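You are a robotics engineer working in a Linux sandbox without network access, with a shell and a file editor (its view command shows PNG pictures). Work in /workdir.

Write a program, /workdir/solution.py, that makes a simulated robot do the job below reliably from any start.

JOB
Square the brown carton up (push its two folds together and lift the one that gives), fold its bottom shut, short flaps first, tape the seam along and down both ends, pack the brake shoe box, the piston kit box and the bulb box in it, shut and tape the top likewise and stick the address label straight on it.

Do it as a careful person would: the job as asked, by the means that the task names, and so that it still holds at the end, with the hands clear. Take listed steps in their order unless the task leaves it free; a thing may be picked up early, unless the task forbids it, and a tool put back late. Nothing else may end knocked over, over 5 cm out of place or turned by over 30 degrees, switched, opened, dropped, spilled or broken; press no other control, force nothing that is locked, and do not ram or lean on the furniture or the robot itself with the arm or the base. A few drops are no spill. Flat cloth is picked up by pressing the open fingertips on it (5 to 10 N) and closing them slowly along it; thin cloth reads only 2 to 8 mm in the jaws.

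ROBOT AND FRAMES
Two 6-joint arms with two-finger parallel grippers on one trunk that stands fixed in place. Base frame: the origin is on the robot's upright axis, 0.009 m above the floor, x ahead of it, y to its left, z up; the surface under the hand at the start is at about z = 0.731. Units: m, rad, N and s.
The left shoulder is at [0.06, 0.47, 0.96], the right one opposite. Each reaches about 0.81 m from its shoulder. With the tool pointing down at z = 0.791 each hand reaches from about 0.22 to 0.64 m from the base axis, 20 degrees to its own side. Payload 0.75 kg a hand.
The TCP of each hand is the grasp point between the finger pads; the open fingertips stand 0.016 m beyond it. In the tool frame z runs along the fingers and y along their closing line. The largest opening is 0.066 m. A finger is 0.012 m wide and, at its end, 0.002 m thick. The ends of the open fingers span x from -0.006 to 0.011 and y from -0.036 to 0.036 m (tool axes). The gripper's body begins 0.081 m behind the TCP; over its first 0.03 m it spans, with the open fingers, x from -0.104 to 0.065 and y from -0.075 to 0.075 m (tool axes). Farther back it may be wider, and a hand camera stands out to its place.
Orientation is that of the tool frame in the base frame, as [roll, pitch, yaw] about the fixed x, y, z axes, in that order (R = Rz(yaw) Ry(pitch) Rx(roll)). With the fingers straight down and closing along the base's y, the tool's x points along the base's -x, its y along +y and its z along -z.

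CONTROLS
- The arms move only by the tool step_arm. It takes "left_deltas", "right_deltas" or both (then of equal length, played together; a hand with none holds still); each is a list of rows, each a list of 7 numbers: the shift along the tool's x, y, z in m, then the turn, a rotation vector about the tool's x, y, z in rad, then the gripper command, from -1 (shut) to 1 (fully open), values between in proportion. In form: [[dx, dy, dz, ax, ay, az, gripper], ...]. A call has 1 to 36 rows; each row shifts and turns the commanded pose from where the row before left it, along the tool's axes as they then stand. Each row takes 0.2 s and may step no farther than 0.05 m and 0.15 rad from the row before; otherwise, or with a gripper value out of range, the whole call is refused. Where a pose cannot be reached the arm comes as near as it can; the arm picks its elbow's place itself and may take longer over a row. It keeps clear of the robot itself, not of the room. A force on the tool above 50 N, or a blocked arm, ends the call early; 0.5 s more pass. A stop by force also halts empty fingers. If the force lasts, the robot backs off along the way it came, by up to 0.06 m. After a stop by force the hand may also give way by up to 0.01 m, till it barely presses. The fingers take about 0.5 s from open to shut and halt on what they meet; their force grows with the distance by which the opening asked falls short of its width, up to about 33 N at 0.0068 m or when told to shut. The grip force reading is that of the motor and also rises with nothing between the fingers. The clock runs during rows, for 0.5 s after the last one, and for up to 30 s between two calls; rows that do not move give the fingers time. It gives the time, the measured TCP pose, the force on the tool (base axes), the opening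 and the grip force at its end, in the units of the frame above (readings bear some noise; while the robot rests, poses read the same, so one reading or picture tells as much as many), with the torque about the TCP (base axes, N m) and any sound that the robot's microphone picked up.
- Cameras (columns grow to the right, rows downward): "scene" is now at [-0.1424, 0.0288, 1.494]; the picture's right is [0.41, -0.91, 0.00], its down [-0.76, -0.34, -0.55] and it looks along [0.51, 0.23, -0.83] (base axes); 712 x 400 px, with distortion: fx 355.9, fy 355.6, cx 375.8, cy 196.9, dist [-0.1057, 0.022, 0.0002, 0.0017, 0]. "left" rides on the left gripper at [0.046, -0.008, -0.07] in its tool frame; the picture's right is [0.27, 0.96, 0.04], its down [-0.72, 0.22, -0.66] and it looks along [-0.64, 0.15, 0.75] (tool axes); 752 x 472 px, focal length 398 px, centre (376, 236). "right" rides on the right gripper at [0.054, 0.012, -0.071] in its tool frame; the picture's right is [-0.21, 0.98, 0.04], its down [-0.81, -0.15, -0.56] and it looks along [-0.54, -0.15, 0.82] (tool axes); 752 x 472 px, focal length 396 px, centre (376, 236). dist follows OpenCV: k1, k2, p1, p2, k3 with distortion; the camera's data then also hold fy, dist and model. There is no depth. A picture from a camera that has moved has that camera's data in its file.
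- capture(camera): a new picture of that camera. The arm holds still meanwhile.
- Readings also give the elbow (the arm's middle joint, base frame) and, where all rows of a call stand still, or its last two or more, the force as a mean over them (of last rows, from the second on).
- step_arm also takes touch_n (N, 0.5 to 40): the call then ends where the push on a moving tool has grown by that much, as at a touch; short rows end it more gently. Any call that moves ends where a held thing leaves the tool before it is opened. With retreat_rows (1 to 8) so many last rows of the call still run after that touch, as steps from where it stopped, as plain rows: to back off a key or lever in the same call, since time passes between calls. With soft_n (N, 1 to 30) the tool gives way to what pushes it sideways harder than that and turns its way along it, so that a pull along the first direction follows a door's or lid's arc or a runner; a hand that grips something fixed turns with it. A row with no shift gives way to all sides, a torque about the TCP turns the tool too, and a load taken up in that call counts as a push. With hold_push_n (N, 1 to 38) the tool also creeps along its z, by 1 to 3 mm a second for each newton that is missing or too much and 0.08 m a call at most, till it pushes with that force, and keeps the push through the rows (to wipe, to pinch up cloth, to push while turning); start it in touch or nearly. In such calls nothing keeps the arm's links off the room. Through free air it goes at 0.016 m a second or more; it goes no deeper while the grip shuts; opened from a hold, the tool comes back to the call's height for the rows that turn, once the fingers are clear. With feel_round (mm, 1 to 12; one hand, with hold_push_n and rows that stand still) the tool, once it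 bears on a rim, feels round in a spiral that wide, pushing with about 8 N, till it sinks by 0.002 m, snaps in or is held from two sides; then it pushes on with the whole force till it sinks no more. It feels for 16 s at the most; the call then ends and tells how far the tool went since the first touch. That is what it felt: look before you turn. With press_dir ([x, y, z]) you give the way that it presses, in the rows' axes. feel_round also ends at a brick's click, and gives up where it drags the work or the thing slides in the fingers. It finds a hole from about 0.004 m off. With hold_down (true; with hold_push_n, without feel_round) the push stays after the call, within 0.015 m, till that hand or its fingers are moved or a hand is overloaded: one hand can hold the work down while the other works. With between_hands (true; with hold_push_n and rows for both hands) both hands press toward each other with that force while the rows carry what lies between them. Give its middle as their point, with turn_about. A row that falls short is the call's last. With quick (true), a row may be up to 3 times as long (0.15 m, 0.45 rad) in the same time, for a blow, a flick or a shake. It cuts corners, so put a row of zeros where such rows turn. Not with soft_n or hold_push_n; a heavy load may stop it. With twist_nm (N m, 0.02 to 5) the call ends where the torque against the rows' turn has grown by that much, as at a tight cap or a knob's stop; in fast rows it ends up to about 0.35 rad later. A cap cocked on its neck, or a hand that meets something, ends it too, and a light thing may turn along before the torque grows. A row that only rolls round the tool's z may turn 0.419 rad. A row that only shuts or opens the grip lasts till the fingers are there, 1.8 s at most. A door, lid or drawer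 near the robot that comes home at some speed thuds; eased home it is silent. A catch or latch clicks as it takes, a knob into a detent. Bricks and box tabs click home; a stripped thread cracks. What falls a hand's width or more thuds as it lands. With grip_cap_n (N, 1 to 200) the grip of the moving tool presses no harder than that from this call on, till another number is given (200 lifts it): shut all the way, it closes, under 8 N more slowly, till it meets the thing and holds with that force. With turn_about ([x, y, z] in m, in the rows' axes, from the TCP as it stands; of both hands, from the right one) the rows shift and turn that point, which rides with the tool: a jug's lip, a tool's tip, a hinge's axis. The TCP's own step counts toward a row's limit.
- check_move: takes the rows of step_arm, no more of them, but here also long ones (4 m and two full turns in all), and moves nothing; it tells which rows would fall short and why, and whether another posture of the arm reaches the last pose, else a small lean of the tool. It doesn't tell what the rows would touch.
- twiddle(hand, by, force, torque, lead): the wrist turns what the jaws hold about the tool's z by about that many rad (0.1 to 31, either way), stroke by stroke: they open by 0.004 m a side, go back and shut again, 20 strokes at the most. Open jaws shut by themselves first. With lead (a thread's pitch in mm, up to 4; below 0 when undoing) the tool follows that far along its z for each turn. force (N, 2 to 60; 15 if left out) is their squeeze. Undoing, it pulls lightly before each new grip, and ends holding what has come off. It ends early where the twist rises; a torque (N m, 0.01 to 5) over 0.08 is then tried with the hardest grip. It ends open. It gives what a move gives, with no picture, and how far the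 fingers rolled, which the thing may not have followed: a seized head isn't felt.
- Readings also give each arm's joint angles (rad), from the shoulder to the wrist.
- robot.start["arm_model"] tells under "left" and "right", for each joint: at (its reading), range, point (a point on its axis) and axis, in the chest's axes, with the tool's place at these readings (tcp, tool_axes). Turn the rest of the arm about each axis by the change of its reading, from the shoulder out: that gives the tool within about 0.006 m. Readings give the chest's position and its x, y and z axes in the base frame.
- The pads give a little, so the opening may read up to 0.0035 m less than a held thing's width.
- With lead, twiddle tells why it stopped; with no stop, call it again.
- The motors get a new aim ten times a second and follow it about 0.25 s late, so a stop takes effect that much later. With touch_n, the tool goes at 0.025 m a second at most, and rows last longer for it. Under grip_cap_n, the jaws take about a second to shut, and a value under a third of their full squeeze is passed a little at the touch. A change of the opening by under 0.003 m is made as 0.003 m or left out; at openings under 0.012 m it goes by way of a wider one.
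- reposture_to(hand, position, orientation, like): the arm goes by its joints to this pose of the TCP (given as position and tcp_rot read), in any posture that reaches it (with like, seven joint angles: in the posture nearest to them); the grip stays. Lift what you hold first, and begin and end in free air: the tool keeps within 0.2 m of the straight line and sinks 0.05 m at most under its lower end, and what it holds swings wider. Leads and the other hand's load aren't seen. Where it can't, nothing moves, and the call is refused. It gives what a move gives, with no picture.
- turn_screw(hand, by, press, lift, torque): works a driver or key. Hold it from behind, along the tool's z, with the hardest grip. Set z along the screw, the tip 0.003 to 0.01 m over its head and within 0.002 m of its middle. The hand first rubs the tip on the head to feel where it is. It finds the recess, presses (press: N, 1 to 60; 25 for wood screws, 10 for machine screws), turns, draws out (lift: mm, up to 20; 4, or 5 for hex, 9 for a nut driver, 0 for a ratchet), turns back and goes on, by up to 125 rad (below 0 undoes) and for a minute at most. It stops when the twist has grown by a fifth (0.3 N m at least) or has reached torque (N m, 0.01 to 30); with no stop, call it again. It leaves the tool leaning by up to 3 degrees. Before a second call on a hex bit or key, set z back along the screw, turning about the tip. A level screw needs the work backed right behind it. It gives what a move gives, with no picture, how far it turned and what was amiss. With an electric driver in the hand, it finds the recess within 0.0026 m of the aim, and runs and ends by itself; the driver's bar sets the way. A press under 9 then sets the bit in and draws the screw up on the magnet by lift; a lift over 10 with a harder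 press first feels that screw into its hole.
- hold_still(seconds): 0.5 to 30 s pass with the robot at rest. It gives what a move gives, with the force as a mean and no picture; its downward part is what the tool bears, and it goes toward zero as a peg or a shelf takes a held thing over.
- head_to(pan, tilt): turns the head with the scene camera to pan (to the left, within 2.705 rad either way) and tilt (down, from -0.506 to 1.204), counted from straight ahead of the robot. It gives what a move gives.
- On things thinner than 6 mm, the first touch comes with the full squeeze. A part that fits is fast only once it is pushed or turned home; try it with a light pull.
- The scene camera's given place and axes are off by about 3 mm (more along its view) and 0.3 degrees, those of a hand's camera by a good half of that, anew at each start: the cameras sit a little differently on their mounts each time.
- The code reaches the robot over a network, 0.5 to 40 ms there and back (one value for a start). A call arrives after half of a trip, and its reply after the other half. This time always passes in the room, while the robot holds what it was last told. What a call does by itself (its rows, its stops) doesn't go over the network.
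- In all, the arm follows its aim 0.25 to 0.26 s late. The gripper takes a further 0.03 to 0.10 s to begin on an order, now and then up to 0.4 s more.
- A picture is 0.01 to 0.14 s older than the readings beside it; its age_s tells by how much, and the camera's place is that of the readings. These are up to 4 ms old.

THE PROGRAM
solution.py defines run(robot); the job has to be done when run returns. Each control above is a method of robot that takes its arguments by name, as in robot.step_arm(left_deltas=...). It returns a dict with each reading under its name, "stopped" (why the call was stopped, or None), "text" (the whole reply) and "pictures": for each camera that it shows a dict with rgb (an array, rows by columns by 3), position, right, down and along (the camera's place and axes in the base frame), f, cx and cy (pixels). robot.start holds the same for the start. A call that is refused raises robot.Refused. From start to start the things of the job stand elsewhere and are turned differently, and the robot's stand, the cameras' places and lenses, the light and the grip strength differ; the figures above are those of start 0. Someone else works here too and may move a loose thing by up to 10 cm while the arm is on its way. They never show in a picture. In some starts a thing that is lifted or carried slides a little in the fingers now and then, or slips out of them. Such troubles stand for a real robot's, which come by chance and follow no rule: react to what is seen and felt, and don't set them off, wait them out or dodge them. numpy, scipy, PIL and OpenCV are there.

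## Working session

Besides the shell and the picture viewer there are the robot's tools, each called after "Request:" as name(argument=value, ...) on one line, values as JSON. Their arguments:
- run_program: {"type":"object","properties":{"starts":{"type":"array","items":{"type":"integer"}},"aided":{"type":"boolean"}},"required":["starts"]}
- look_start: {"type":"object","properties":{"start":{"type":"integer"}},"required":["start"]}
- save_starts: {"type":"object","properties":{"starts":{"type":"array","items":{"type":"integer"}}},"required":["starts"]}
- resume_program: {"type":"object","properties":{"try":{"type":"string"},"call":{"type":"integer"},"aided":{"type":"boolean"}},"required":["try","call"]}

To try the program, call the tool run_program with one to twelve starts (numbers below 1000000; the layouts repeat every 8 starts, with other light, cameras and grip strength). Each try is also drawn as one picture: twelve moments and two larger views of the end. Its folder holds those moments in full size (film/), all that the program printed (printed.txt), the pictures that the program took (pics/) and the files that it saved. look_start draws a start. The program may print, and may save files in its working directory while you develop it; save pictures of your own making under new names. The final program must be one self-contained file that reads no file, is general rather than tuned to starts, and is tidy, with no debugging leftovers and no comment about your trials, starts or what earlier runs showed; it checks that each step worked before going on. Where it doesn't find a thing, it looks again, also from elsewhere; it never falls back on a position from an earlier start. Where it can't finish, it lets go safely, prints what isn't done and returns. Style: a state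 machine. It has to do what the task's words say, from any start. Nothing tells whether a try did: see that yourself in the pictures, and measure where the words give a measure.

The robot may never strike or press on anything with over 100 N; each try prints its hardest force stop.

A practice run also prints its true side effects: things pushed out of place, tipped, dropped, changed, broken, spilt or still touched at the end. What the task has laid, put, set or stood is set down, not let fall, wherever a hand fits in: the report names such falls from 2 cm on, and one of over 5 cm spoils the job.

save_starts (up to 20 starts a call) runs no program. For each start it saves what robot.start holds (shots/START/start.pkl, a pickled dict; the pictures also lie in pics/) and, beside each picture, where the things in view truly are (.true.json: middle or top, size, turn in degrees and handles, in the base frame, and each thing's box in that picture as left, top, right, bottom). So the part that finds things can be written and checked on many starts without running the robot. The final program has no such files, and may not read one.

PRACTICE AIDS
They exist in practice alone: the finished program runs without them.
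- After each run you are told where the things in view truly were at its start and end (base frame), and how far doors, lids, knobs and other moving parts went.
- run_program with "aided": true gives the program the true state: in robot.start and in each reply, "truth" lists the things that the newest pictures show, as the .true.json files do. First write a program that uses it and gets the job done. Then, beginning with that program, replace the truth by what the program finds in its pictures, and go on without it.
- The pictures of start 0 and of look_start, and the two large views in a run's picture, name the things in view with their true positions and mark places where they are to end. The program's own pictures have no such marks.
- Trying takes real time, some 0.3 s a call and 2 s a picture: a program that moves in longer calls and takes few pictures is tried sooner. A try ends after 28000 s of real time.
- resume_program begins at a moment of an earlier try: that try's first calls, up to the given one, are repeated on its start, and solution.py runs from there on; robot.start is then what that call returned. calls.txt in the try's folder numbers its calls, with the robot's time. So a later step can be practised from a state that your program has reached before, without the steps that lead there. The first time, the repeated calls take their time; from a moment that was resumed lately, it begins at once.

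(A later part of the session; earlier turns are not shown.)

```bash
cd /workdir && sed -n 1,520p p/d_job.py
```

```text
# ---------------------------------------------------------------- the job

PARK = {hand: Pose(vec(0.33, -0.35 * SIDE[hand], 1.12), axes(-Z, -X)) for hand in HANDS}
VIEWPOINTS = ((0, 55, 0, 0.36), (-35, 55, 10, 0.3), (-30, 65, 80, 0.3), (0, 75, 130, 0.3), (20, 60, 60, 0.22), (35, 55, -10, 0.3),
              (30, 65, -80, 0.3), (0, 75, -130, 0.3), (-20, 60, -60, 0.22))
STAND_PLACE = ((0.38, 0.03), (-0.085, 0.045), (rad(-69), 0.05))
FOLDING_DRIFT = vec(0.008, 0, 0, rad(7))
WORK_PLACE = ((0.385, 0.03), (-0.085, 0.045), (rad(-63), 0.05))
REST_PLACE = ((0.38, 0.05), (-0.08, 0.08), (rad(-75), 0.2))
PACK_PLACE = ((0.35, 0.05), (-0.04, 0.06), (rad(-90), 0.17))
FOLD_SPANS = ((0, 0.053), (0.01, 0.036), (-0.01, 0.036), (0.018, 0.02), (-0.018, 0.02))
SHIFTING = (0, 13, 13, 0.028), (0, 13, 13, 0)
SQUEEZE, BOX_BITE, MOST_DROOP_DEG = 13, 0.02, 50
STEPS = ('square the carton up', 'shut and tape the bottom', 'pack the boxes', 'shut and tape the top', 'stick the label on')
STEP_BACK = {'fold_near': 'fold_far', 'hold_flaps': 'fold_near', 'take_gun': 'fold_near', 'right_gun': 'fold_near', 'tape': 'fold_near',
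             'put_gun': 'check_tape', 'check_tape': 'fold_near', 'place_box': 'pick_box'}


def clamp(middle, yaw, roll_deg, dips_deg, clearance, gap=0.043):
    """Both hands' fingertips on the end walls; they hold only while the dips stay under about 16 degrees."""
    along = level(yaw)
    up, poses = turn(along, rad(roll_deg)) @ Z, {}
    for hand, dip in zip(HANDS, rad(dips_deg)):
        inward = -SIDE[hand] * along
        spot = middle - inward * (LENGTH / 2 + CARD + clearance + 0.006 * abs(sin(dip)))
        poses[hand] = fingertips(spot, axes(inward * cos(dip) - up * sin(dip), -up), gap)
    return poses


def pinch(carton, hand, side, angle_deg, gap=None):
    """The hand at its own end of a long flap that stands at that angle."""
    flap = carton.flap(side, rad(angle_deg))
    inward = -SIDE[hand] * carton.R[:, 0]
    R = axes(inward * cos(rad(22)) - flap.R[:, 2] * sin(rad(22)), -flap.R[:, 2])
    return fingertips(flap.at(0, 0, 0.048) - inward * (LENGTH / 2 - 0.022), R, gap)


def gun_grip(gun, gap=None):
    """The right hand on the handle, a little askew if the wrist could not turn far enough otherwise."""
    grip = Pose(gun.p, gun.R) @ GUN_GRIP
    return roomiest('right', [Pose(grip.p, turn(Z, skew) @ grip.R, gap) for skew in rad([0, 4, -4, 8, -8])], [])


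def gun_raised(gun, share):
    """The way up from the table: an arc about the gun's head, which may stay down as it swivels in the jaws, then straight on."""
    angle, arm = min(1.6 * share ** 2, rad(MOST_DROOP_DEG)), GUN_ROLLER[0] - GUN_GRIP.p[0]
    return gun_grip(gun).moved(arm * (gun.R[:, 0] * (1 - cos(angle)) + Z * (sin(angle) + 1.6 * share ** 2 - angle)))


def gun_at(lid, along, height, lean_deg):
    """The gun's pose for a place of the roller; the handle leans by lean_deg the way the gun travels."""
    u, lean = lid.R[:, 0], rad(lean_deg)
    R = np.column_stack([u * sin(lean) - Z * cos(lean), u * cos(lean) + Z * sin(lean), -lid.R[:, 1]])
    return Pose(lid.at(along, 0, height) - R @ GUN_ROLLER, R)


def steady(lid, up):
    """The left hand on the lid's far corner, out of the gun's way."""
    away = lid.R @ level(rad(112))
    return fingertips(lid.at(-0.092, 0.058, up), axes(dipped(-away, 55), np.cross(Z, away)), 0)


def viewing(hand, target, aside_deg, dip_deg, roll_deg, away):
    """The hand pose from which its camera sees a target above the fingers."""
    sight = dipped(level(heading(target - SHOULDER[hand]) + SIDE[hand] * rad(aside_deg)), dip_deg)
    R = turn(sight, SIDE[hand] * rad(roll_deg)) @ axes(sight, -Z) @ turn(Y, rad(28))
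    return Pose(target - sight * away - R @ vec(0.05, 0, -0.07), R, WIDE)


def box_grip(box, way, lean_deg, from_end=0.035, dip_deg=65, bite=BOX_BITE):
    """The left hand across a box, dipped along it one way or the other and leaning toward the robot."""
    (length, width, height), along = box.size, box.R[:, 0] * way * -np.sign(box.R[1, 0])
    lean = rad(lean_deg) * np.sign(np.cross(Z, along) @ (box.p - SHOULDER['left']))
    jut = (bite + width / 2 * abs(sin(lean))) * np.tan(lean)
    top = Pose(box.p + along * (length / 2 - from_end) + Z * height, turn(along, lean))
    gap = width * cos(lean) + abs(jut) + 0.016
    return top @ fingertips(-Z * bite - np.cross(Z, along) * jut / 2, axes(dipped(along, dip_deg), -along), gap, x=0)


def box_slot(carton, slot, size, height):
    """The left hand with a box at a height over its place: slots 1 and -1 are at the carton's ends, 0 between them."""
    w = carton.R[:, 1]
    lean, aside = mix((rad(12), 0), (rad(18) * slot, 0.059 * slot), np.interp(height, [0.06, 0.18], [1, 0]))
    spot = carton.at(aside, 0.032, 1.5 * CARD - HEIGHT / 2 + height + size[2] - BOX_BITE + abs(sin(lean)) * size[1] / 2)
    return fingertips(spot, turn(w, -lean) @ axes(dipped(w, 65), -w), x=0)


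class Job:
    """A state machine: each state is a method that does one step, checks it and names the next state."""

    def __init__(self, robot):
        self.arms = Arms(robot)
        self.eyes = Eyes(robot, self.arms)
        self.state = 'survey'
        self.upright = False
        self.table = self.carton = self.gun = self.label = None
        self.boxes, self.other_stances = [], []
        self.gun_place = self.taken_at = None
        self.failed, self.troubles, self.to_do = None, Counter(), list(STEPS)

    def run(self):
        while self.state != 'done':
            checkpoint(self)  #D
            try:
                self.state = getattr(self, self.state)()
            except (Trouble, self.arms.robot.Refused) as trouble:
                print(f'{self.state}: {trouble}')
                note(f'TROUBLE {trouble}')  #D
                self.troubles[self.state] += 1
                self.failed = self.failed if self.state == 'recover' else self.state
                self.state = 'recover' if self.troubles['recover'] < 4 else 'give_up'
        checkpoint(self)  #D

    def recover(self):
        """Frees and parks the hands, and goes back far enough to try the failed step again."""
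        arms, clear = self.arms, PARK['left'].p[2] - 0.08
        has_gun = self.gun_place is not None and arms.gap['right'] == 0 and arms.width('right') > 0.015
        if self.failed in ('fold_far', 'fold_near'):
            arms.jaws('left', 0.03)
        arms.withdraw('right', *((0, clear + 0.1) if has_gun else (0.04, clear)))
        arms.swing(right=arms.aim['right'] * (0.3, 1, 1, 1, 1, 1))
        arms.withdraw('left', 0 if self.taken_at else 0.04, clear)
        if has_gun:
            self.put_gun()
        arms.swing(**PARK)
        if self.failed != 'lay_label':
            self.let_go()
        if self.carton:
            self.carton = self.carton.sprung_back()
        return STEP_BACK.get(self.failed, self.failed) if self.troubles[self.failed] < 4 else 'give_up'

    def let_go(self):
        """Puts what the left hand holds back where it was taken, and opens the hand."""
        arms, grip, self.taken_at = self.arms, self.taken_at, None
        if grip and arms.gap['left'] == 0 and (arms.width('left') > 0.02 or not self.boxes):
            grip = replace(grip, gap=None)
            arms.swing(left=grip.back(0.05).moved(Z * 0.06))
            arms.line(0.008, left=grip)
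            arms.jaws('left', arms.width('left') + 0.014)
            arms.line(left=grip.back(0.09))
            arms.swing(left=PARK['left'])
        arms.jaws('left', WIDE)

    def give_up(self):
        with suppress(Trouble, self.arms.robot.Refused):
            self.let_go()
        print('Not done: ' + '; '.join(self.to_do))
        return 'done'

    def look(self):
        self.carton = self.eyes.follow(self.carton, *self.other_stances)
        return self.carton

    def inspect(self, hand, thing, away=0.24):
        """Looks at a thing closely with a hand's camera."""
        poses = [viewing(hand, thing.p, 0, dip_deg, 0, away) for dip_deg in (70, 60, 50, 40, 33)]
        self.arms.swing(**{hand: roomiest(hand, poses, self.blocks() + self.carton.blocks(), 0.02)})
        return self.eyes.follow(thing, camera=hand)

    def blocks(self, but=None):
        return [block for thing in (self.gun, self.label, *self.boxes) if thing is not but for block in thing.blocks()]

    def survey(self):
        arms, eyes = self.arms, self.eyes
        eyes.face(attempt=self.troubles['survey'])
        for hand in HANDS:
            arms.take_up(hand)
        arms.swing(**PARK)
        views = [eyes.view()]
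        carton = eyes.find_carton(views[0])
        for hand in HANDS:
            for viewpoint in VIEWPOINTS:
                pose = viewing(hand, carton.at(SIDE[hand] * 0.06, 0, 0), *viewpoint)
                if spare_reach(hand, pose) > 0.02 and joint_room(best_posture(hand, [pose])) > 0.1:
                    arms.swing(**{hand: pose})
                    views.append(eyes.view(hand))
            arms.swing(**{hand: PARK[hand]})
        views.append(eyes.view())
        self.carton, shares = eyes.calibrate(views, carton)
        log('shares', I_(np.array(shares) * 100))  #D
        require(min(shares[0], shares[-1], np.median(shares)) > 0.55, 'the pictures of the flat carton do not agree')
        eyes.face()
        self.table, self.gun, self.label, self.boxes = eyes.find_rest(self.carton)
        return 'square'

    def square(self):
        """Pushes the folds together, lifts the right one and takes it well past upright, since the card springs back."""
        arms, carton, blocks = self.arms, self.look(), self.blocks()
        u, foot = carton.R[:, 0], carton.wall(NEAR).at(0, -CARD / 2, 0)

        def at_fold(hand, along, height, tilt_deg, aside, gap):
            outward = SIDE[hand] * u
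            spot = foot + outward * LENGTH / 2 + u * along + np.cross(Z, u) * aside + Z * height
            return fingertips(spot, axes(dipped(-outward, 90 - tilt_deg), outward), gap, x=-0.004)

        spans = {hand: max(FOLD_SPANS, key=lambda span: min(0.003, room(hand, at_fold(hand, along, 0.008, 22, *span), blocks)))
                 for hand, along in zip(HANDS, (-0.005, WIDTH + 0.005))}

        def left(angle_deg, slide, off=0.0, up=0.0):
            along, height = np.interp(angle_deg, [24, 78], [-0.005, slide]), np.interp(angle_deg, [14, 24, 50, 100], [0.003, 0.011, 0.018, 0.022])
            return at_fold('left', along - off, height + up, np.interp(angle_deg, [18, 40, 65, 102], [18, 30, 37, 57]), *spans['left'])

        def right(angle_deg, slide, off=0.0, up=0.0):
            along, height = WIDTH * level(rad(angle_deg))[:2] + 0.002 * level(rad(angle_deg / 2))[:2]
            along += np.interp(angle_deg, [24, 78], [-0.008, slide])
            tilt_deg = np.interp(angle_deg, [60, 90, 105, 135], [25, 10, 0, -12]) - np.interp(off, [0, 0.011], [0, 5])
            return at_fold('right', along + off, CARD + height + up, tilt_deg, *spans['right'])

        slide = max(np.arange(0.06, 0.151, 0.01), key=lambda slide: min(0.005, room('left', left(102, slide, 0.012), blocks), room('right', right(135, slide), [])))
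        log(spans, slide)  #D

        def opened(angle_deg, share=1.0, hands=HANDS, behind=0.0):
            angle = rad(angle_deg)
            push = share * np.interp(angle_deg, [12, 24, 50], [20, 10, 7])
            force = -u * (push * cos(angle) + 1.5 * sin(angle)) - Z * push * sin(angle)
            poses = {'left': (left(angle_deg, slide), -u * (force @ u)), 'right': (right(angle_deg, slide - behind), force)}
            return {hand: arms.pressing(hand, *poses[hand]) for hand in hands}

        arms.swing(left=[left(0, 0, 0, 0.08), left(102, slide)], right=right(2.7, 0, 0.011, 0.07))
        self.eyes.confirm(carton)
        arms.line(0.01, left(0, 0), right(2.7, 0, 0.011), rest=2)
        up = 0
        for off in (0.007, 0.003, -0.002):
            up += 0.7 * (right(2.7, 0).p - arms.pose('right').p)[2]
            arms.line(0.005, right=right(2.7, 0, off, up))
        arms.sweep(lambda s: opened(2.7, s), 10)
        arms.sweep(lambda s: opened(2.7 + 12.3 * s), 7)
        note('up')  #D
        arms.sweep(lambda s: opened(15 + 65 * s), 30)
        note('80')  #D
        behind = (left(80, slide).p - arms.pose('left').p) @ u
        arms.sweep(lambda s: opened(80 + 22 * s, behind=behind * s), 12)
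        note('102', 'scene', behind)  #D
        arms.line(0.004, left(102, slide, 0.012))
        note('off')  #D
        arms.line(0.01, left(102, slide, 0.03, 0.06))
        arms.line(0.025, left(40, slide, 0.17, 0.2))
        note('gone')  #D
        arms.sweep(lambda s: opened(102 + 34 * s, hands=['right'], behind=behind), 16)
        note('136')  #D
        arms.sweep(lambda s: {'right': right(136 - 30 * s, slide - behind, 0, 0.035 * s)}, 14, rest=4)
        arms.line(0.025, right=right(60, slide, 0, 0.12))
        arms.swing(**PARK)
        self.carton = carton.varied(vec(*u * slide, 0, rad(81), 0, 0, 0, 0, 0))
        return 'check_square'

    def check_square(self):
        require(self.look().shape[0] > rad(68), 'the carton has sprung back')
        self.to_do.pop(0)
        return 'stand'

    def stand(self):
        self.carry(STAND_PLACE, (0, 13, 13, 0.033), (-90, -8, -13, 0.012), lambda carton: self.work_needs(carton.varied(FOLDING_DRIFT)))
        return 'true_up'

    def true_up(self):
        """Squeezes the ends square, as the short flaps jam in a tube that is a few degrees out."""
        arms, carton = self.arms, self.look()

        def hands(clearance, up=0.0):
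            return clamp(carton.at(0, 0, 0.01 + up), heading(carton.R[:, 0]), 0, (10, 10), clearance, WIDE)

        arms.swing(**hands(0.04, 0.1))
        arms.line(**hands(0.015))
        arms.line(0.003, **hands(0))
        arms.line(0.003, **{hand: arms.pressing(hand, pose, -SIDE[hand] * carton.R[:, 0] * 8) for hand, pose in hands(0).items()}, rest=3)
        note('true')  #D
        arms.line(0.003, **hands(0))
        arms.line(0.005, **hands(0.02))
        arms.line(**hands(0.04, 0.1))
        arms.swing(**PARK)
        self.carton = replace(carton, shape=vec(np.pi / 2, *carton.shape[1:]))
        return 'fold_short'

    def work_needs(self, carton):
        turning = clamp(carton.at(0, -0.03, 0), heading(carton.R[:, 0]), 60, (12, 12), 0.015)
        taping = {'right': gun_at(carton.lid(), -0.125, -0.05, 59) @ GUN_GRIP}
        return [('left', steady(carton.lid(), 0.03)), *(taping if self.upright else turning).items()]

    def free_place(self, carton, place, needs):
        """The carton set down as near to a place as leaves room for it and for the hands' poses that needs() lists."""
        blocks = self.blocks()
        wish, play = np.array(place).T
        foot = np.min(np.vstack(carton.solids())[:, 2])
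        carton = carton.varied(vec(*wish[:2] - carton.p[:2], self.table.p[2] - foot, wish[2] - heading(carton.R[:, 0])))

        def merit(change):
            moved = carton.varied(change)
            hull, = moved.blocks()
            margins = [min(distance(hull, block), distance(block, hull)) for block in blocks]
            margins.append((moved.p - self.table.p) @ self.table.R[:, 0] - 0.025)
            margins += [room(hand, pose, blocks) for hand, pose in needs(moved)]
            return -np.sum(np.exp(np.array(margins) / -0.006)) - 50 * norm(change * (1, 1, 1, 0.15)) ** 2

        steps = np.linspace(-1, 1, 7)
        return carton.varied(max((np.insert(play * (x, y, yaw), 2, 0) for x in steps for y in steps for yaw in steps[::3]), key=merit))

    def carry(self, place, first, last, needs=lambda carton: []):
        """Takes the carton between both hands and sets it down near a place, rolled as the hands roll.

        first and last hold the hands' roll, their two dips and the grip's height over the carton's middle."""
        arms, carton = self.arms, self.look()
        if self.other_stances and carton.R[2] @ self.other_stances[0].R[2] > 0.9:
            first, last = SHIFTING
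        quarter = turn(carton.R[:, 0], rad(last[0] - first[0]))
        lever = Z * first[3] + quarter[2] * last[3]
        corners = np.vstack(carton.solids()) - carton.p - lever
        goal = self.free_place(replace(carton, R=quarter @ carton.R), place, lambda moved: [
            *needs(moved), *clamp(moved.at(*carton.R.T @ lever), heading(moved.R[:, 0]), last[0], last[1:3], 0.01).items()])

        def hands(s, clearance, lift=0.0, squeeze=0):
            middle, yaw, roll, *dips = mix(*[(end.at(*carton.R.T @ lever), heading(end.R[:, 0]), *grip[:3])
                                             for end, grip in ((carton, first), (goal, last))], s)
            middle[2] = self.table.p[2] + lift - np.min(corners @ turn(carton.R[:, 0], rad(roll - first[0]))[2])
            poses = clamp(middle, yaw, roll, dips, clearance)
            return {hand: arms.pressing(hand, pose, squeeze * (Z / 10 - SIDE[hand] * level(yaw))) for hand, pose in poses.items()} if squeeze else poses

        arms.swing(**{hand: [hands(0, 0.04, 0.1)[hand], hands(0.5, 0)[hand], hands(1, 0)[hand]] for hand in HANDS})
        self.eyes.confirm(carton)
        self.other_stances = [goal]
        arms.line(**hands(0, 0.012))
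        arms.line(0.004, **hands(0, 0))
        arms.line(0.003, **hands(0, 0, 0, SQUEEZE), rest=2)
        note('squeezed', None)  #D
        arms.line(0.006, **hands(0, 0, 0.022, SQUEEZE))
        note('lifted')  #D
        arms.sweep(lambda s: hands(s, 0, 0.022, SQUEEZE), 24)
        note('moved')  #D
        arms.line(0.005, **hands(1, 0, 0, SQUEEZE))
        arms.line(0.004, **hands(1, 0))
        arms.line(0.005, **hands(1, 0.015, 0.002))
        arms.line(**hands(1, 0.03, 0.14))
        arms.swing(**PARK)
        require(self.look().R[2] @ goal.R[2] > 0.9, 'the carton has not turned over')
        require(norm(self.carton.p - goal.p) < 0.02 and self.carton.R[:, 0] @ goal.R[:, 0] > cos(rad(7)), 'the carton has not come to its place')
        self.other_stances = []

    def fold_short(self):
        arms, carton = self.arms, self.look()
        u, w = carton.R[:, 0], carton.R[:, 1]
        wrist_bent = level(heading(carton.wall(LEFT).p - SHOULDER['left']) + rad(5))

        def push(angle_deg, off=0.0, up=0.0):
            dip_deg, poses = np.interp(angle_deg, [0, 50, 90, 145], [8, 45, 62, 80]), {}
            for hand, side, inward in (('left', LEFT, wrist_bent), ('right', RIGHT, -u)):
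                flap, R = carton.flap(side, rad(angle_deg)), turn(u, rad(9)) @ axes(dipped(inward, dip_deg), -w)
                pose = fingertips(flap.at(0, -CARD / 2 - off, 0.045) + w * 0.012 + Z * up, R, 0)
                poses[hand] = arms.pressing(hand, pose, flap.R[:, 1] * (0 if off else 3))
            return poses

        arms.swing(**{hand: [push(0, 0.05, 0.02)[hand], push(90)[hand], push(140)[hand]] for hand in HANDS})
        arms.line(**push(0, 0.01))
        arms.line(0.004, **push(0))
        most = 130 if self.upright else 142
        for a, b in ((0, 35), (35, 65), (65, 100), (100, most)):
            arms.sweep(lambda s: push(a + (b - a) * s), 11)
            note(b)  #D
            require(max(norm(arms.lag(hand)) for hand in HANDS) < 0.024, 'a short flap is jammed')
        arms.sweep(lambda s: push(most - (most - 65) * s, 0.01 * s), 12)
        arms.line(**push(45, 0.03, 0.08))
        arms.swing(**PARK)
        self.carton = carton.folded(0, 68, 0, 68)
        return 'fold_far'

    def fold_far(self):
        arms, carton = self.arms, self.look()
        lid, start = carton.lid(), carton.flap_deg(FAR)
        u, w = carton.R[:, 0], carton.R[:, 1]

        def hold(up):
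            return fingertips(lid.at(-0.052, 0.012, up - 0.016), turn(u, rad(14)) @ axes(dipped(-u, 67), -w), WIDE, y=0.035)

        def roll(a, b):
            arms.sweep(lambda s: {'left': pinch(carton, 'left', FAR, a + (b - a) * s)}, 1 + int(abs(b - a) / 4))

        grip = pinch(carton, 'left', FAR, start, 0.04)
        arms.swing(left=[grip.back(0.08).moved(Z * 0.03), grip, pinch(carton, 'left', FAR, 80)], right=hold(0.14))
        arms.line(left=grip.back(0.05))
        arms.line(left=grip, right=hold(0.06 if start < 25 else 0.14))
        require(0.002 < arms.jaws('left', 0, 15) < 0.007, 'the jaws have missed the far flap')
        if start < 25:
            arms.line(0.005, right=hold(0))
        note('held')  #D
        roll(start, 44)
        note('44')  #D
        arms.line(0.01, right=hold(0.14))
        roll(44, 76)
        arms.swing(right=PARK['right'])
        self.carton = carton.folded(carton.flap_deg(NEAR), 88, 70, 88)
        return 'fold_near'

    def fold_near(self):
        arms, carton = self.arms, self.look()
        start = carton.flap_deg(NEAR)

        def push(angle_deg, force, off=0.0):
            flap, R = carton.flap(NEAR, rad(angle_deg)), axes(dipped(carton.R[:, 1], 45 + angle_deg / 7), -carton.R[:, 0])
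            along, lever = mix((-0.058, 0.063), (-0.008, 0.047), np.interp(angle_deg, [50, 90], [0, 1]))
            return arms.pressing('right', fingertips(flap.at(along, -CARD / 2 - off, lever), R, 0), flap.R[:, 1] * force)

        arms.swing(right=[push(start, 0, 0.05).moved(Z * 0.06), push(90, 0)])
        arms.line(right=push(start, 0, 0.012))
        arms.line(0.005, right=push(start, 3))
        arms.sweep(lambda s: {'right': push(start + (90 - start) * s, 4)}, 18)
        arms.line(0.004, right=push(90, 9))
        note('near', 'scene', round(1000 * (arms.pose('right').p[2] - push(90, 0).p[2])))  #D
        require(abs(arms.pose('right').p[2] - push(90, 0).p[2]) < 0.009, 'the near flap has not come down on the short ones')
        if arms.gap['left'] == 0:
            held, crease = arms.goal('left'), carton.flap(FAR, 0).p
            arms.sweep(lambda s: {'left': nudge(vec(0, 0, 0, *carton.R[:, 0] * rad(-38 * s)), crease) @ held}, 10)
            arms.jaws('left', 0.03)
            arms.line(left=arms.goal('left').back(0.07))
            arms.line(left=arms.goal('left').moved(Z * 0.06))
        self.carton = carton.folded(90, 90, 35, 90)
        return 'hold_flaps'

    def hold_flaps(self):
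        """The left hand presses the far flap down again and spreads its fingers over the seam, which frees the right."""
        arms, carton = self.arms, self.look()
        u, start = carton.R[:, 0], carton.flap_deg(FAR)

        def push(angle_deg, force, off=0.0, gap=0.0, lean_deg=12):
            flap, R = carton.flap(FAR, rad(angle_deg)), turn(u, rad(-lean_deg)) @ axes(dipped(u, 62), -Z)
            pose = fingertips(flap.at(0.05, -CARD / 2 - off, 0.047), R, gap, x=0.009, y=gap / 2 + 0.001)
            return arms.pressing('left', pose, flap.R[:, 1] * force)

        arms.swing(left=push(start, 0, 0.012).back(0.08))
        arms.line(left=push(start, 0, 0.012))
        arms.line(0.005, push(start, 1))
        arms.sweep(lambda s: {'left': push(start + (90 - start) * s, 1 + 4 * s)}, 11)
        note('pinned')  #D
        arms.sweep(lambda s: {'left': push(90, 5, 0, 0.052 * s)}, 8)
        note('open')  #D
        arms.line(0.004, push(90, 14, 0, 0.052, 0))
        note('pressed', 'scene', round(1000 * (arms.pose('left').p[2] - push(90, 0, 0, 0.052, 0).p[2])))  #D
        require(abs(arms.pose('left').p[2] - push(90, 0, 0, 0.052, 0).p[2]) < 0.009, 'the long flaps are not held shut')
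        arms.line(0.01, right=arms.pose('right').back(0.05).moved(u * 0.02))
        arms.swing(right=arms.aim['right'] - vec(0.6, 0.1, 0, 0, 0, 0))
        arms.swing(right=PARK['right'])
        self.carton = carton.folded(90, 90, 90, 90)
        return 'take_gun'

    def take_gun(self):
        arms, gun = self.arms, self.eyes.follow(self.gun)
        arms.swing(right=gun_grip(gun, 0.034).back(0.2))
        arms.line(right=gun_grip(gun).back(0.09))
        grip = gun_grip(self.eyes.confirm(gun, 'right'))
        arms.line(right=grip.back(0.05))
        arms.line(0.01, right=grip, rest=2)
        note('around', None)  #D
        require(0.018 < arms.jaws('right', 0) < 0.025, 'the jaws have missed the handle of the tape gun')
        self.gun = Gun((grip @ GUN_GRIP.inverse()).p, grip.R @ GUN_GRIP.R)
        self.gun_place = self.gun_place or self.gun
        arms.sweep(lambda s: {'right': gun_raised(self.gun, s)}, 22)
        require(arms.width('right') > 0.018, 'the tape gun has slipped out')
        return 'right_gun'

    def right_gun(self):
        """Its weight may have swivelled the gun in the jaws: the hand turns back while the gun's side rests against the carton."""
        arms, carton = self.arms, self.look()
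        beside = Pose(carton.at(LENGTH / 2 + CARD + GUN_THICKNESS / 2, -0.02, 0), turn(Z, np.pi / 2) @ carton.R)

        def right(droop_deg, off=0.0, up=0.0):
            gun = gun_at(beside, 0, up, 10).moved(carton.R[:, 0] * off)
            return gun @ nudge(vec(0, 0, 0, 0, -rad(droop_deg), 0), GUN_GRIP.at(0.004, 0, 0.008)) @ GUN_GRIP

        arms.swing(right=[right(MOST_DROOP_DEG, 0.07, 0.04), right(0)])
        arms.line(0.01, right=right(MOST_DROOP_DEG, 0.005))
        note('beside', 'right')  #D
        arms.sweep(lambda s: {'right': arms.pressing('right', right(MOST_DROOP_DEG * (1 - s)), Z * GUN_WEIGHT)}, 16, rest=3)
        note('righted', 'right')  #D
        arms.line(right=right(0, 0.015, 0.01))
        arms.line(right=right(0, 0.02, 0.1))
        return 'tape'

    def tape(self):
        """Rolls up the right end, along the seam and down the left end, and tips the gun onto its blade to cut."""
        arms, carton = self.arms, self.look()
        lid, u = carton.lid(), carton.R[:, 0]
        end, top = LENGTH / 2 + CARD + ROLLER_RADIUS, ROLLER_RADIUS
        bias, now = np.zeros(2), [end + 0.03, 0.03, -30, 0, 0]

        def at(along, height, lean_deg, push_u, push_z):
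            along, height = vec(along, height) + bias
            pose = arms.pressing('right', gun_at(lid, along, height, lean_deg) @ GUN_GRIP, u * push_u + Z * push_z, lid.at(along, 0, height))
            return {'right': arms.pressing('right', pose, Z * GUN_WEIGHT, (pose @ GUN_GRIP.inverse()).p)}

        def roll(*key, step=0.005, rest=1, feel=None):
            count = 1 + int(max(norm(np.subtract(key, now)[:2]) / step, abs(key[2] - now[2]) / 3))
            arms.sweep(lambda s: at(*mix(now, key, s)), count, rest)
            now[:] = key
            roller = lid.R.T @ ((arms.pose('right') @ GUN_GRIP.inverse()).at(*GUN_ROLLER) - lid.p)
            TAPE.append(f"{I_([key[0]*1000, key[1]*1000])}>{I_(roller * 1000 - vec(key[0], 0, key[1]) * 1000)}{'!' * (arms.width('right') > 0.0226)}{''.join(w[0] for w in ' '.join(SPY.snd).split())}"); SPY.snd = []  #D
            if feel is not None:
                bias[feel] = roller[2 * feel] - key[feel]
                require(abs(bias[feel]) < 0.02, 'the roller does not find the carton')

        arms.swing(right=[gun_at(lid, *key) @ GUN_GRIP for key in (now[:3], (end, -0.04, -42), (0, 0, 10), (-end, -0.04, 60))])
        note('ready', 'right')  #D
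        roll(end + 0.015, -0.041, -42, 0, 0, step=0.015)
        arms.heard = ''
        for height, force in ((-0.041, 5.5), (-0.039, 6.5), (-0.035, 7)):
            if 'rip' not in arms.heard:
                roll(end, height, -42, -force, 0, rest=4, feel=0)
        roll(end, -0.022, -42, -6, 0, rest=2, feel=0)
        roll(end, -0.002, -42, -6, 0, rest=2)
        roll(end - 0.003, top + 0.008, -32, -3, 0)
        bias[0] /= 2
        roll(end - 0.016, top + 0.006, -26, -1, 0)
        roll(end - 0.024, top, -22, 0, -6, feel=1)
        roll(0.07, top, -15, 0, -6, feel=1)
        arms.line(0.01, left=arms.pose('left').moved(Z * 0.04 - u * 0.01))
        arms.swing(left=steady(lid, 0.03))
        arms.line(0.005, left=arms.pressing('left', steady(lid, 0), -Z * 16))
        note('hold')  #D
        roll(0, top, 8, 0, -6, feel=1)
        roll(-0.06, top, 25, 0, -6, feel=1)
        roll(-0.105, top, 40, 0, -5, feel=1)
        bias[0] = 0
        roll(-end - 0.004, top - 0.003, 52, 0, -3)
```

```bash
cd /workdir && sed -n 520,700p p/d_job.py && cat p/z_dev.py
```

```text
        roll(-end - 0.004, top - 0.003, 52, 0, -3)
        roll(-end - 0.004, -0.015, 62, 0, 0)
        roll(-end, -0.016, 62, 5.5, 0, rest=3, feel=0)
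        roll(-end, -0.036, 62, 5.5, 0, rest=2, feel=0)
        roll(-end, -0.054, 59, 5.5, 0, rest=3)
        note('end')  #D
        roll(-end, -0.053, 35, 4, 0)
        roll(-end - 0.025, -0.05, 25, 0, 0)
        roll(-end - 0.04, 0.06, 15, 0, 0, step=0.012)
        roll(0.1, 0.1, 0, 0, 0, step=0.02)
        arms.line(0.01, left=steady(lid, 0.05))
        return 'put_gun'

    def put_gun(self):
        arms, self.gun = self.arms, self.gun_place
        arms.swing(left=PARK['left'], right=gun_raised(self.gun, 1))
        arms.sweep(lambda s: {'right': gun_raised(self.gun, 1 - s)}, 22, rest=2)
        arms.jaws('right', 0.034)
        self.gun_place = None
        arms.line(right=gun_grip(self.gun).back(0.2))
        arms.swing(right=PARK['right'])
        return 'check_tape'

    def check_tape(self):
        arms, lid = self.arms, self.look().lid()
        on_top = tape_runs(self.eyes.view(), lid.at(-0.102, 0, 0), lid.at(0.102, 0, 0), lid.R[:, 1])
        edges = {hand: lid.at(SIDE[hand] * (LENGTH / 2 + CARD), 0, 0) for hand in HANDS}
        arms.swing(**{hand: viewing(hand, edges[hand] - Z * 0.03, aside_deg, 38, 0, 0.22) for hand, aside_deg in zip(HANDS, (0, 50))})
        on_ends = [tape_runs(self.eyes.view(hand), edge - Z * 0.01, edge - Z * 0.032, lid.R[:, 1]) for hand, edge in edges.items()]
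        arms.swing(**PARK)
        require(on_top and all(on_ends), 'the tape does not run along the whole seam and down both ends')
        self.to_do.pop(0)
        return 'take_label' if self.upright else 'tip_over'

    def tip_over(self):
        self.carry(REST_PLACE, (60, 12, 12, 0), (-30, 12, 12, 0.03),
                   lambda carton: clamp(carton.at(0, -0.036, -0.026), heading(carton.R[:, 0]), 80, (12, 12), 0.01).items())
        return 'set_upright'

    def set_upright(self):
        def needs(carton):
            carton = replace(carton, R=carton.R * (1, -1, -1))
            return [('left', box_slot(carton, slot, self.boxes[0].size, height)) for slot, height in ((0, 0.21), (0, 0.06), (-1, 0.06))]

        self.carry(PACK_PLACE, (80, 12, 12, 0.036), (-10, 13, 13, 0.026), needs)
        self.carton = Carton(self.carton.p, self.carton.R * (1, -1, -1), vec(np.pi - self.carton.shape[0], 0, 0, 0, 0, np.pi / 2))
        self.upright = True
        return 'pick_box'

    def pick_box(self):
        """Takes the nearest box; one that cannot be taken as it must be held in the carton is first brought closer."""
        arms, carton = self.arms, self.look()
        self.boxes = sorted((self.eyes.follow(box, masks=carton.solids()) for box in self.boxes), key=lambda box: box.p[0])
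        box = self.boxes[0]
        blocks = self.blocks(but=box) + carton.blocks()

        def best(grips):
            return roomiest('left', [grip for grip in grips if grip.gap <= max(WIDE + 0.012, box.size[1] + 0.018)], blocks, 0.005)

        grip = best(box_grip(box, way, lean) for way in (1, -1) for lean in range(0, 21, 4))
        fetch = room('left', grip, blocks) < 0
        log('room', room('left', grip, blocks), grip.gap)  #D
        if fetch:
            grip = best(box_grip(box, way, lean, box.size[0] - 0.025, dip, bite) for bite in (BOX_BITE, 0.014)
                        for way in (1, -1) for lean in range(0, 29, 2) for dip in (65, 80, 55, 45))
        arms.swing(left=grip.back(0.09))
        grip = grip.moved(self.eyes.confirm(box, 'left').p - box.p)
        arms.line(left=grip.back(0.05))
        arms.line(0.01, left=grip, rest=2)
        note('around', None)  #D
        require(abs(arms.jaws('left', 0, 7.5) - box.size[1]) < 0.009, f'the jaws have missed the {box.name}')
        self.taken_at = grip
        note('grip', 'left')  #D
        if fetch:
            nearer = level(heading(SHOULDER['left'] - box.p) + 0.3) * 0.09
            arms.line(0.006, left=arms.goal('left').moved(nearer + Z * 0.002))
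            arms.jaws('left', WIDE)
            arms.line(0.01, left=arms.goal('left').back(0.09))
            arms.swing(left=PARK['left'])
            self.boxes[0], self.taken_at = box.varied(vec(*nearer, 0)), None
            return 'pick_box'
        arms.line(0.008, left=arms.goal('left').back(0.03).moved(Z * 0.04))
        note('lifted', 'left')  #D
        return 'place_box'

    def place_box(self):
        arms, carton, box = self.arms, self.look(), self.boxes[0]
        slot = (0, -1, 1)[len(self.boxes) - 1]

        def above(height):
            return box_slot(carton, slot, box.size, height)

        arms.swing(left=above(0.21).moved(carton.R @ vec(-0.25, 0.05, 0)))
        self.eyes.confirm(carton)
        arms.line(left=above(0.21))
        note('over', 'left')  #D
        require(abs(arms.width('left') - box.size[1]) < 0.009, f'the {box.name} has slipped')
        arms.sweep(lambda s: {'left': above(0.21 - 0.17 * s)}, 14)
        require(norm(arms.lag('left')) < 0.012, f'the {box.name} has caught on something')
        arms.line(0.005, left=above(0), rest=3)
        note('down')  #D
        require(norm(arms.lag('left')) < 0.014, f'the {box.name} does not reach the bottom')
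        arms.jaws('left', box.size[1] + 0.01)
        arms.sweep(lambda s: {'left': above(0.2 * s)}, 16)
        self.taken_at = None
        arms.line(left=above(0.21).moved(carton.R @ vec(-0.25, 0.05, 0)))
        arms.swing(left=PARK['left'])
        packed = replace(box, p=carton.at(0.06 * slot, 0.03, 1.5 * CARD - HEIGHT / 2), R=turn(Z, np.pi / 2) @ carton.R)
        require(self.eyes.shows(packed), f'the {box.name} is not in the carton')
        self.boxes.pop(0)
        return 'pick_box' if self.boxes else 'shift'

    def shift(self):
        self.carry(WORK_PLACE, *SHIFTING, self.work_needs)
        self.to_do.pop(0)
        return 'fold_short'

    def take_label(self):
        arms, carton = self.arms, self.look()
        self.label = label = self.inspect('left', self.eyes.follow(self.label, masks=carton.solids()))
        along = label.R[:, 0]
        grips = [fingertips(label.at(0.014 - LABEL_LENGTH / 2, 0, 0), axes(dipped(turn(Z, skew) @ along, 18), turn(Z, skew) @ label.R[:, 1] * way), 0.02, x=0)
                 for skew in rad([0, -12, -24]) for way in (1, -1)]
        grip = max(grips, key=lambda grip: min(0.01, *(room('left', grip.back(back), carton.blocks()) for back in (0, 0.06, 0.12))))
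        arms.swing(left=[grip.back(0.06).moved(Z * 0.1), grip])
        arms.line(left=grip.back(0.04))
        note('before', 'left')  #D
        arms.line(0.006, left=grip)
        arms.jaws('left', 0)
        self.taken_at = grip = replace(grip, gap=0)
        arms.line(0.006, left=grip.back(0.085).moved(Z * 0.025))
        arms.line(0.01, left=grip.back(0.135).moved(Z * 0.1))
        note('pulled', 'left')  #D
        return 'lay_label'

    def lay_label(self):
        """Sets the label's drooping end on the lid and brings the pinched end down in an arc."""
        arms, lid = self.arms, self.look().lid()
        u, R = lid.R[:, 0], lid.R @ turn(Y, rad(4)) @ self.label.R.T @ self.taken_at.R

        def left(angle_deg, gap=0.0):
            return fingertips(lid.at(LABEL_LENGTH / 2 - 0.1 * cos(rad(angle_deg)), 0, 0.005 + 0.1 * sin(rad(angle_deg))), R, gap, x=0)

        arms.swing(left=left(35).moved(Z * 0.04))
        note('over', 'left')  #D
        arms.line(0.01, left=left(35).moved(Z * 0.01))
        arms.sweep(lambda s: {'left': left(35 * (1 - s))}, 15)
        arms.jaws('left', 0.008)
        self.taken_at = None
        arms.line(0.004, left=left(0, 0.008).moved(-u * 0.03))
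        arms.line(left=left(0, 0.008).moved(-u * 0.08 + Z * 0.08))
        return 'rub_label'

    def rub_label(self):
        arms, lid = self.arms, self.look().lid()
        spots = [fingertips(lid.at(along, 0, 0), axes(dipped(lid.R[:, 0], 50), -Z), 0.04, x=0.009) for along in np.linspace(0.047, -0.047, 6)]
        arms.swing(left=spots[-1].moved(Z * 0.06))
        for spot in spots:
            arms.line(left=spot.moved(Z * 0.012))
            arms.line(0.006, left=arms.pressing('left', spot, -Z * 9), rest=2)
            arms.line(0.01, left=spot.moved(Z * 0.015))
        arms.line(left=spots[-1].moved(Z * 0.08))
        arms.swing(**PARK)
        return 'done'


import pickle, base64, traceback, time, zlib
np.set_printoptions(precision=4,suppress=True,linewidth=200)
DEVOFF={0:[[0.32,0,-0.45,-0.54,1.11,-2.83],[-1.31,-0.1,-0.1,3.11,0.6,-1.52]],3:[[0.56,-0.14,0.57,-0.97,-1.76,-2.38],[0.9,-0.33,0.94,-0.86,-3.14,3.08]]}
def log(*a):
    with open('log.txt','a') as f: print(*a,file=f)
I_=lambda v:','.join(str(int(round(x))) for x in v)
class Spy:
    def __init__(s,robot): s.r=robot;s.start=robot.start;s.Refused=robot.Refused;s.n=DEV['call'];s.shots=[];s.T={};s.seen={};s.moved=set();s.saves=[];s.trace=[];s.job=None;s.snd=[]
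    def __getattr__(s,name):
        def f(**k):
            r=getattr(s.r,name)(**k);s.n+=1
            if name=='capture':
                a=s.job.arms;p=dict(r['pictures'][k['camera']]);p['rgb']=cv2.imencode('.png',p['rgb'])[1].ravel()
                s.shots.append(dict(cam=k['camera'],tag=s.job.state,pic=p,off=dict(a.offset),seat=plain(a.seat),err=dict(s.job.eyes.mount_error),job=plain({k:v for k,v in s.job.__dict__.items() if k not in('arms','eyes')}),r={k:v for k,v in {**a.reply,**r}.items() if k not in('pictures','truth')},truth=r.get('truth'),n=s.n))
                s.seen={t['name'].replace('brown carton ',''):t for t in r.get('truth') or []};s.T.update(s.seen)
            else:
                s.moved|={h for h in HANDS if h+'_deltas' in k}
                s.trace.append((s.n,s.job.state,{h:(s.job.arms.aim[h]-s.job.arms.offset[h],s.job.arms.command(h),s.job.arms.lead[h],0,h+'_deltas' in k) for h in HANDS},{k:v for k,v in r.items() if k not in('pictures','truth')}))
                if r.get('stopped'): log('  STOP',s.n,r['stopped'])
                s.snd+=[l[7:] for l in r['text'].split('\n') if l.startswith('heard')]
                ex=[l for l in r['text'].split('\n') if not any(k in l for k in('time_s','_position','tcp_rot','_force','mean force','torque:','gripper_w','joint angles','elbow:','chest','head pan','joints allow','stops so','stopped in','heard'))]
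                if ex and name!='check_move': log('  note',s.n,ex)
            return r
        return f
def note(tag='',cam='scene',*more):
    a=SPY.job.arms;T=SPY.seen if cam=='' else {}
    if cam and DEV['pics']: SPY.capture(camera=cam);SPY.shots[-1]['tag']=tag;T=SPY.seen
    log(' ',f'[{len(SPY.shots)-1}]' if cam is not None else '',tag,*[f"{h[0]}({I_(a.pose(h).p*1000)}) lag({I_(a.lag(h)*1000)}) F({I_(a.reply[h+'_force'])}) w{a.width(h)*1000:.0f}" for h in HANDS if h in SPY.moved],'|',
        *['sq%.0f'%(180-t['now'] if 'back' in n else t['now']) for n,t in T.items() if 'wall' in n][:1],*sorted(f"{''.join(w[0] for w in n.split()[1::-1])}{t['now']:.0f}" for n,t in T.items() if 'flap' in n and abs(t['now'])>1.5 and not(SPY.job.upright and 'bottom' in n and t['now']>88)),
        *[f"{n[:3]}({I_(vec(*T[n]['centre'])*1000)}){T[n].get('yaw',0):.0f}/{T[n].get('tilt','')}" for n in DEV['watch'] if n in T],*pivot(T),*SPY.snd,*more);SPY.moved=set();SPY.snd=[]
def pivot(T):
    a=SPY.job.arms;t=T.get('red tape gun')
    if t and SPY.job.gun_place is not None:
        h=(a.pose('right')@GUN_GRIP.inverse()).R.T@(vec(*t['centre'])-vec(*t['handles'][0]));yield 'droop%.0f'%deg(np.arctan2(-h[2],h[0]))
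def seen(g,f,share,*more):
    SPY.shots[-1].update(guess=plain(g),found=plain(f),tag='look '+f.name)
    note(f"look {f.name[:5]}({I_([*f.p*1000,deg(heading(f.R[:,0]))])}) by({I_([*(f.p-g.p)[:2]*1000,deg(wrap(heading(f.R[:,0])-heading(g.R[:,0])))])}) {I_(deg(f.shape)) if np.ndim(f.shape) else ''} {share:.2f}",'',*more)
TAPE=[]
def checkpoint(job):
    if TAPE: log('  roll',*TAPE);TAPE.clear()
    d={k:v for k,v in job.__dict__.items() if k not in('arms','eyes')}
    SPY.saves.append((job.state,SPY.n,pickle.dumps((plain(d),plain({k:v for k,v in job.arms.__dict__.items() if k not in('robot','reply')}),plain({k:v for k,v in job.eyes.__dict__.items() if k not in('robot','arms')}),SPY.T)),{k:v for k,v in job.arms.reply.items() if k!='pictures'}))
    log(f"== {len(SPY.saves)-1} {job.state} call {SPY.n} t={job.arms.reply['time_s']:.0f}")
    if len(SPY.saves)>DEV['count'] or sum(job.troubles.values())>DEV['troubles'] or (len(SPY.saves)>1 and job.state==DEV['stop']): raise KeyboardInterrupt
def plain(v):
    if hasattr(v,'__dataclass_fields__'): return ('@',type(v).__name__,plain(v.__dict__))
    if isinstance(v,dict): return {k:plain(x) for k,x in v.items()}
    return [plain(x) for x in v] if isinstance(v,list) else v
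def rich(v):
    if isinstance(v,tuple) and len(v)==3 and isinstance(v[0],str) and v[0]=='@': return globals()[v[1]](**rich(v[2]))
    if isinstance(v,dict): return {k:rich(x) for k,x in v.items()}
    return [rich(x) for x in v] if isinstance(v,list) else v
def run(robot):
    global SPY
    SPY=Spy(robot);job=SPY.job=Job(SPY)
    if DEV['saved']:
        a,b,c,SPY.T=pickle.loads(base64.b64decode(DEV['saved']));job.__dict__.update(rich(a));job.arms.__dict__.update(rich(b));job.eyes.__dict__.update(rich(c))
    if DEV['state']: job.state=DEV['state']
    job.troubles=Counter()
    try: job.run()
    except KeyboardInterrupt: pass
    except Exception: log(traceback.format_exc()[-700:]);print('EXCEPTION')
    pickle.dump(SPY.shots,open('log.pkl','wb'));pickle.dump((SPY.saves,SPY.trace),open('saves.pkl','wb'))
```

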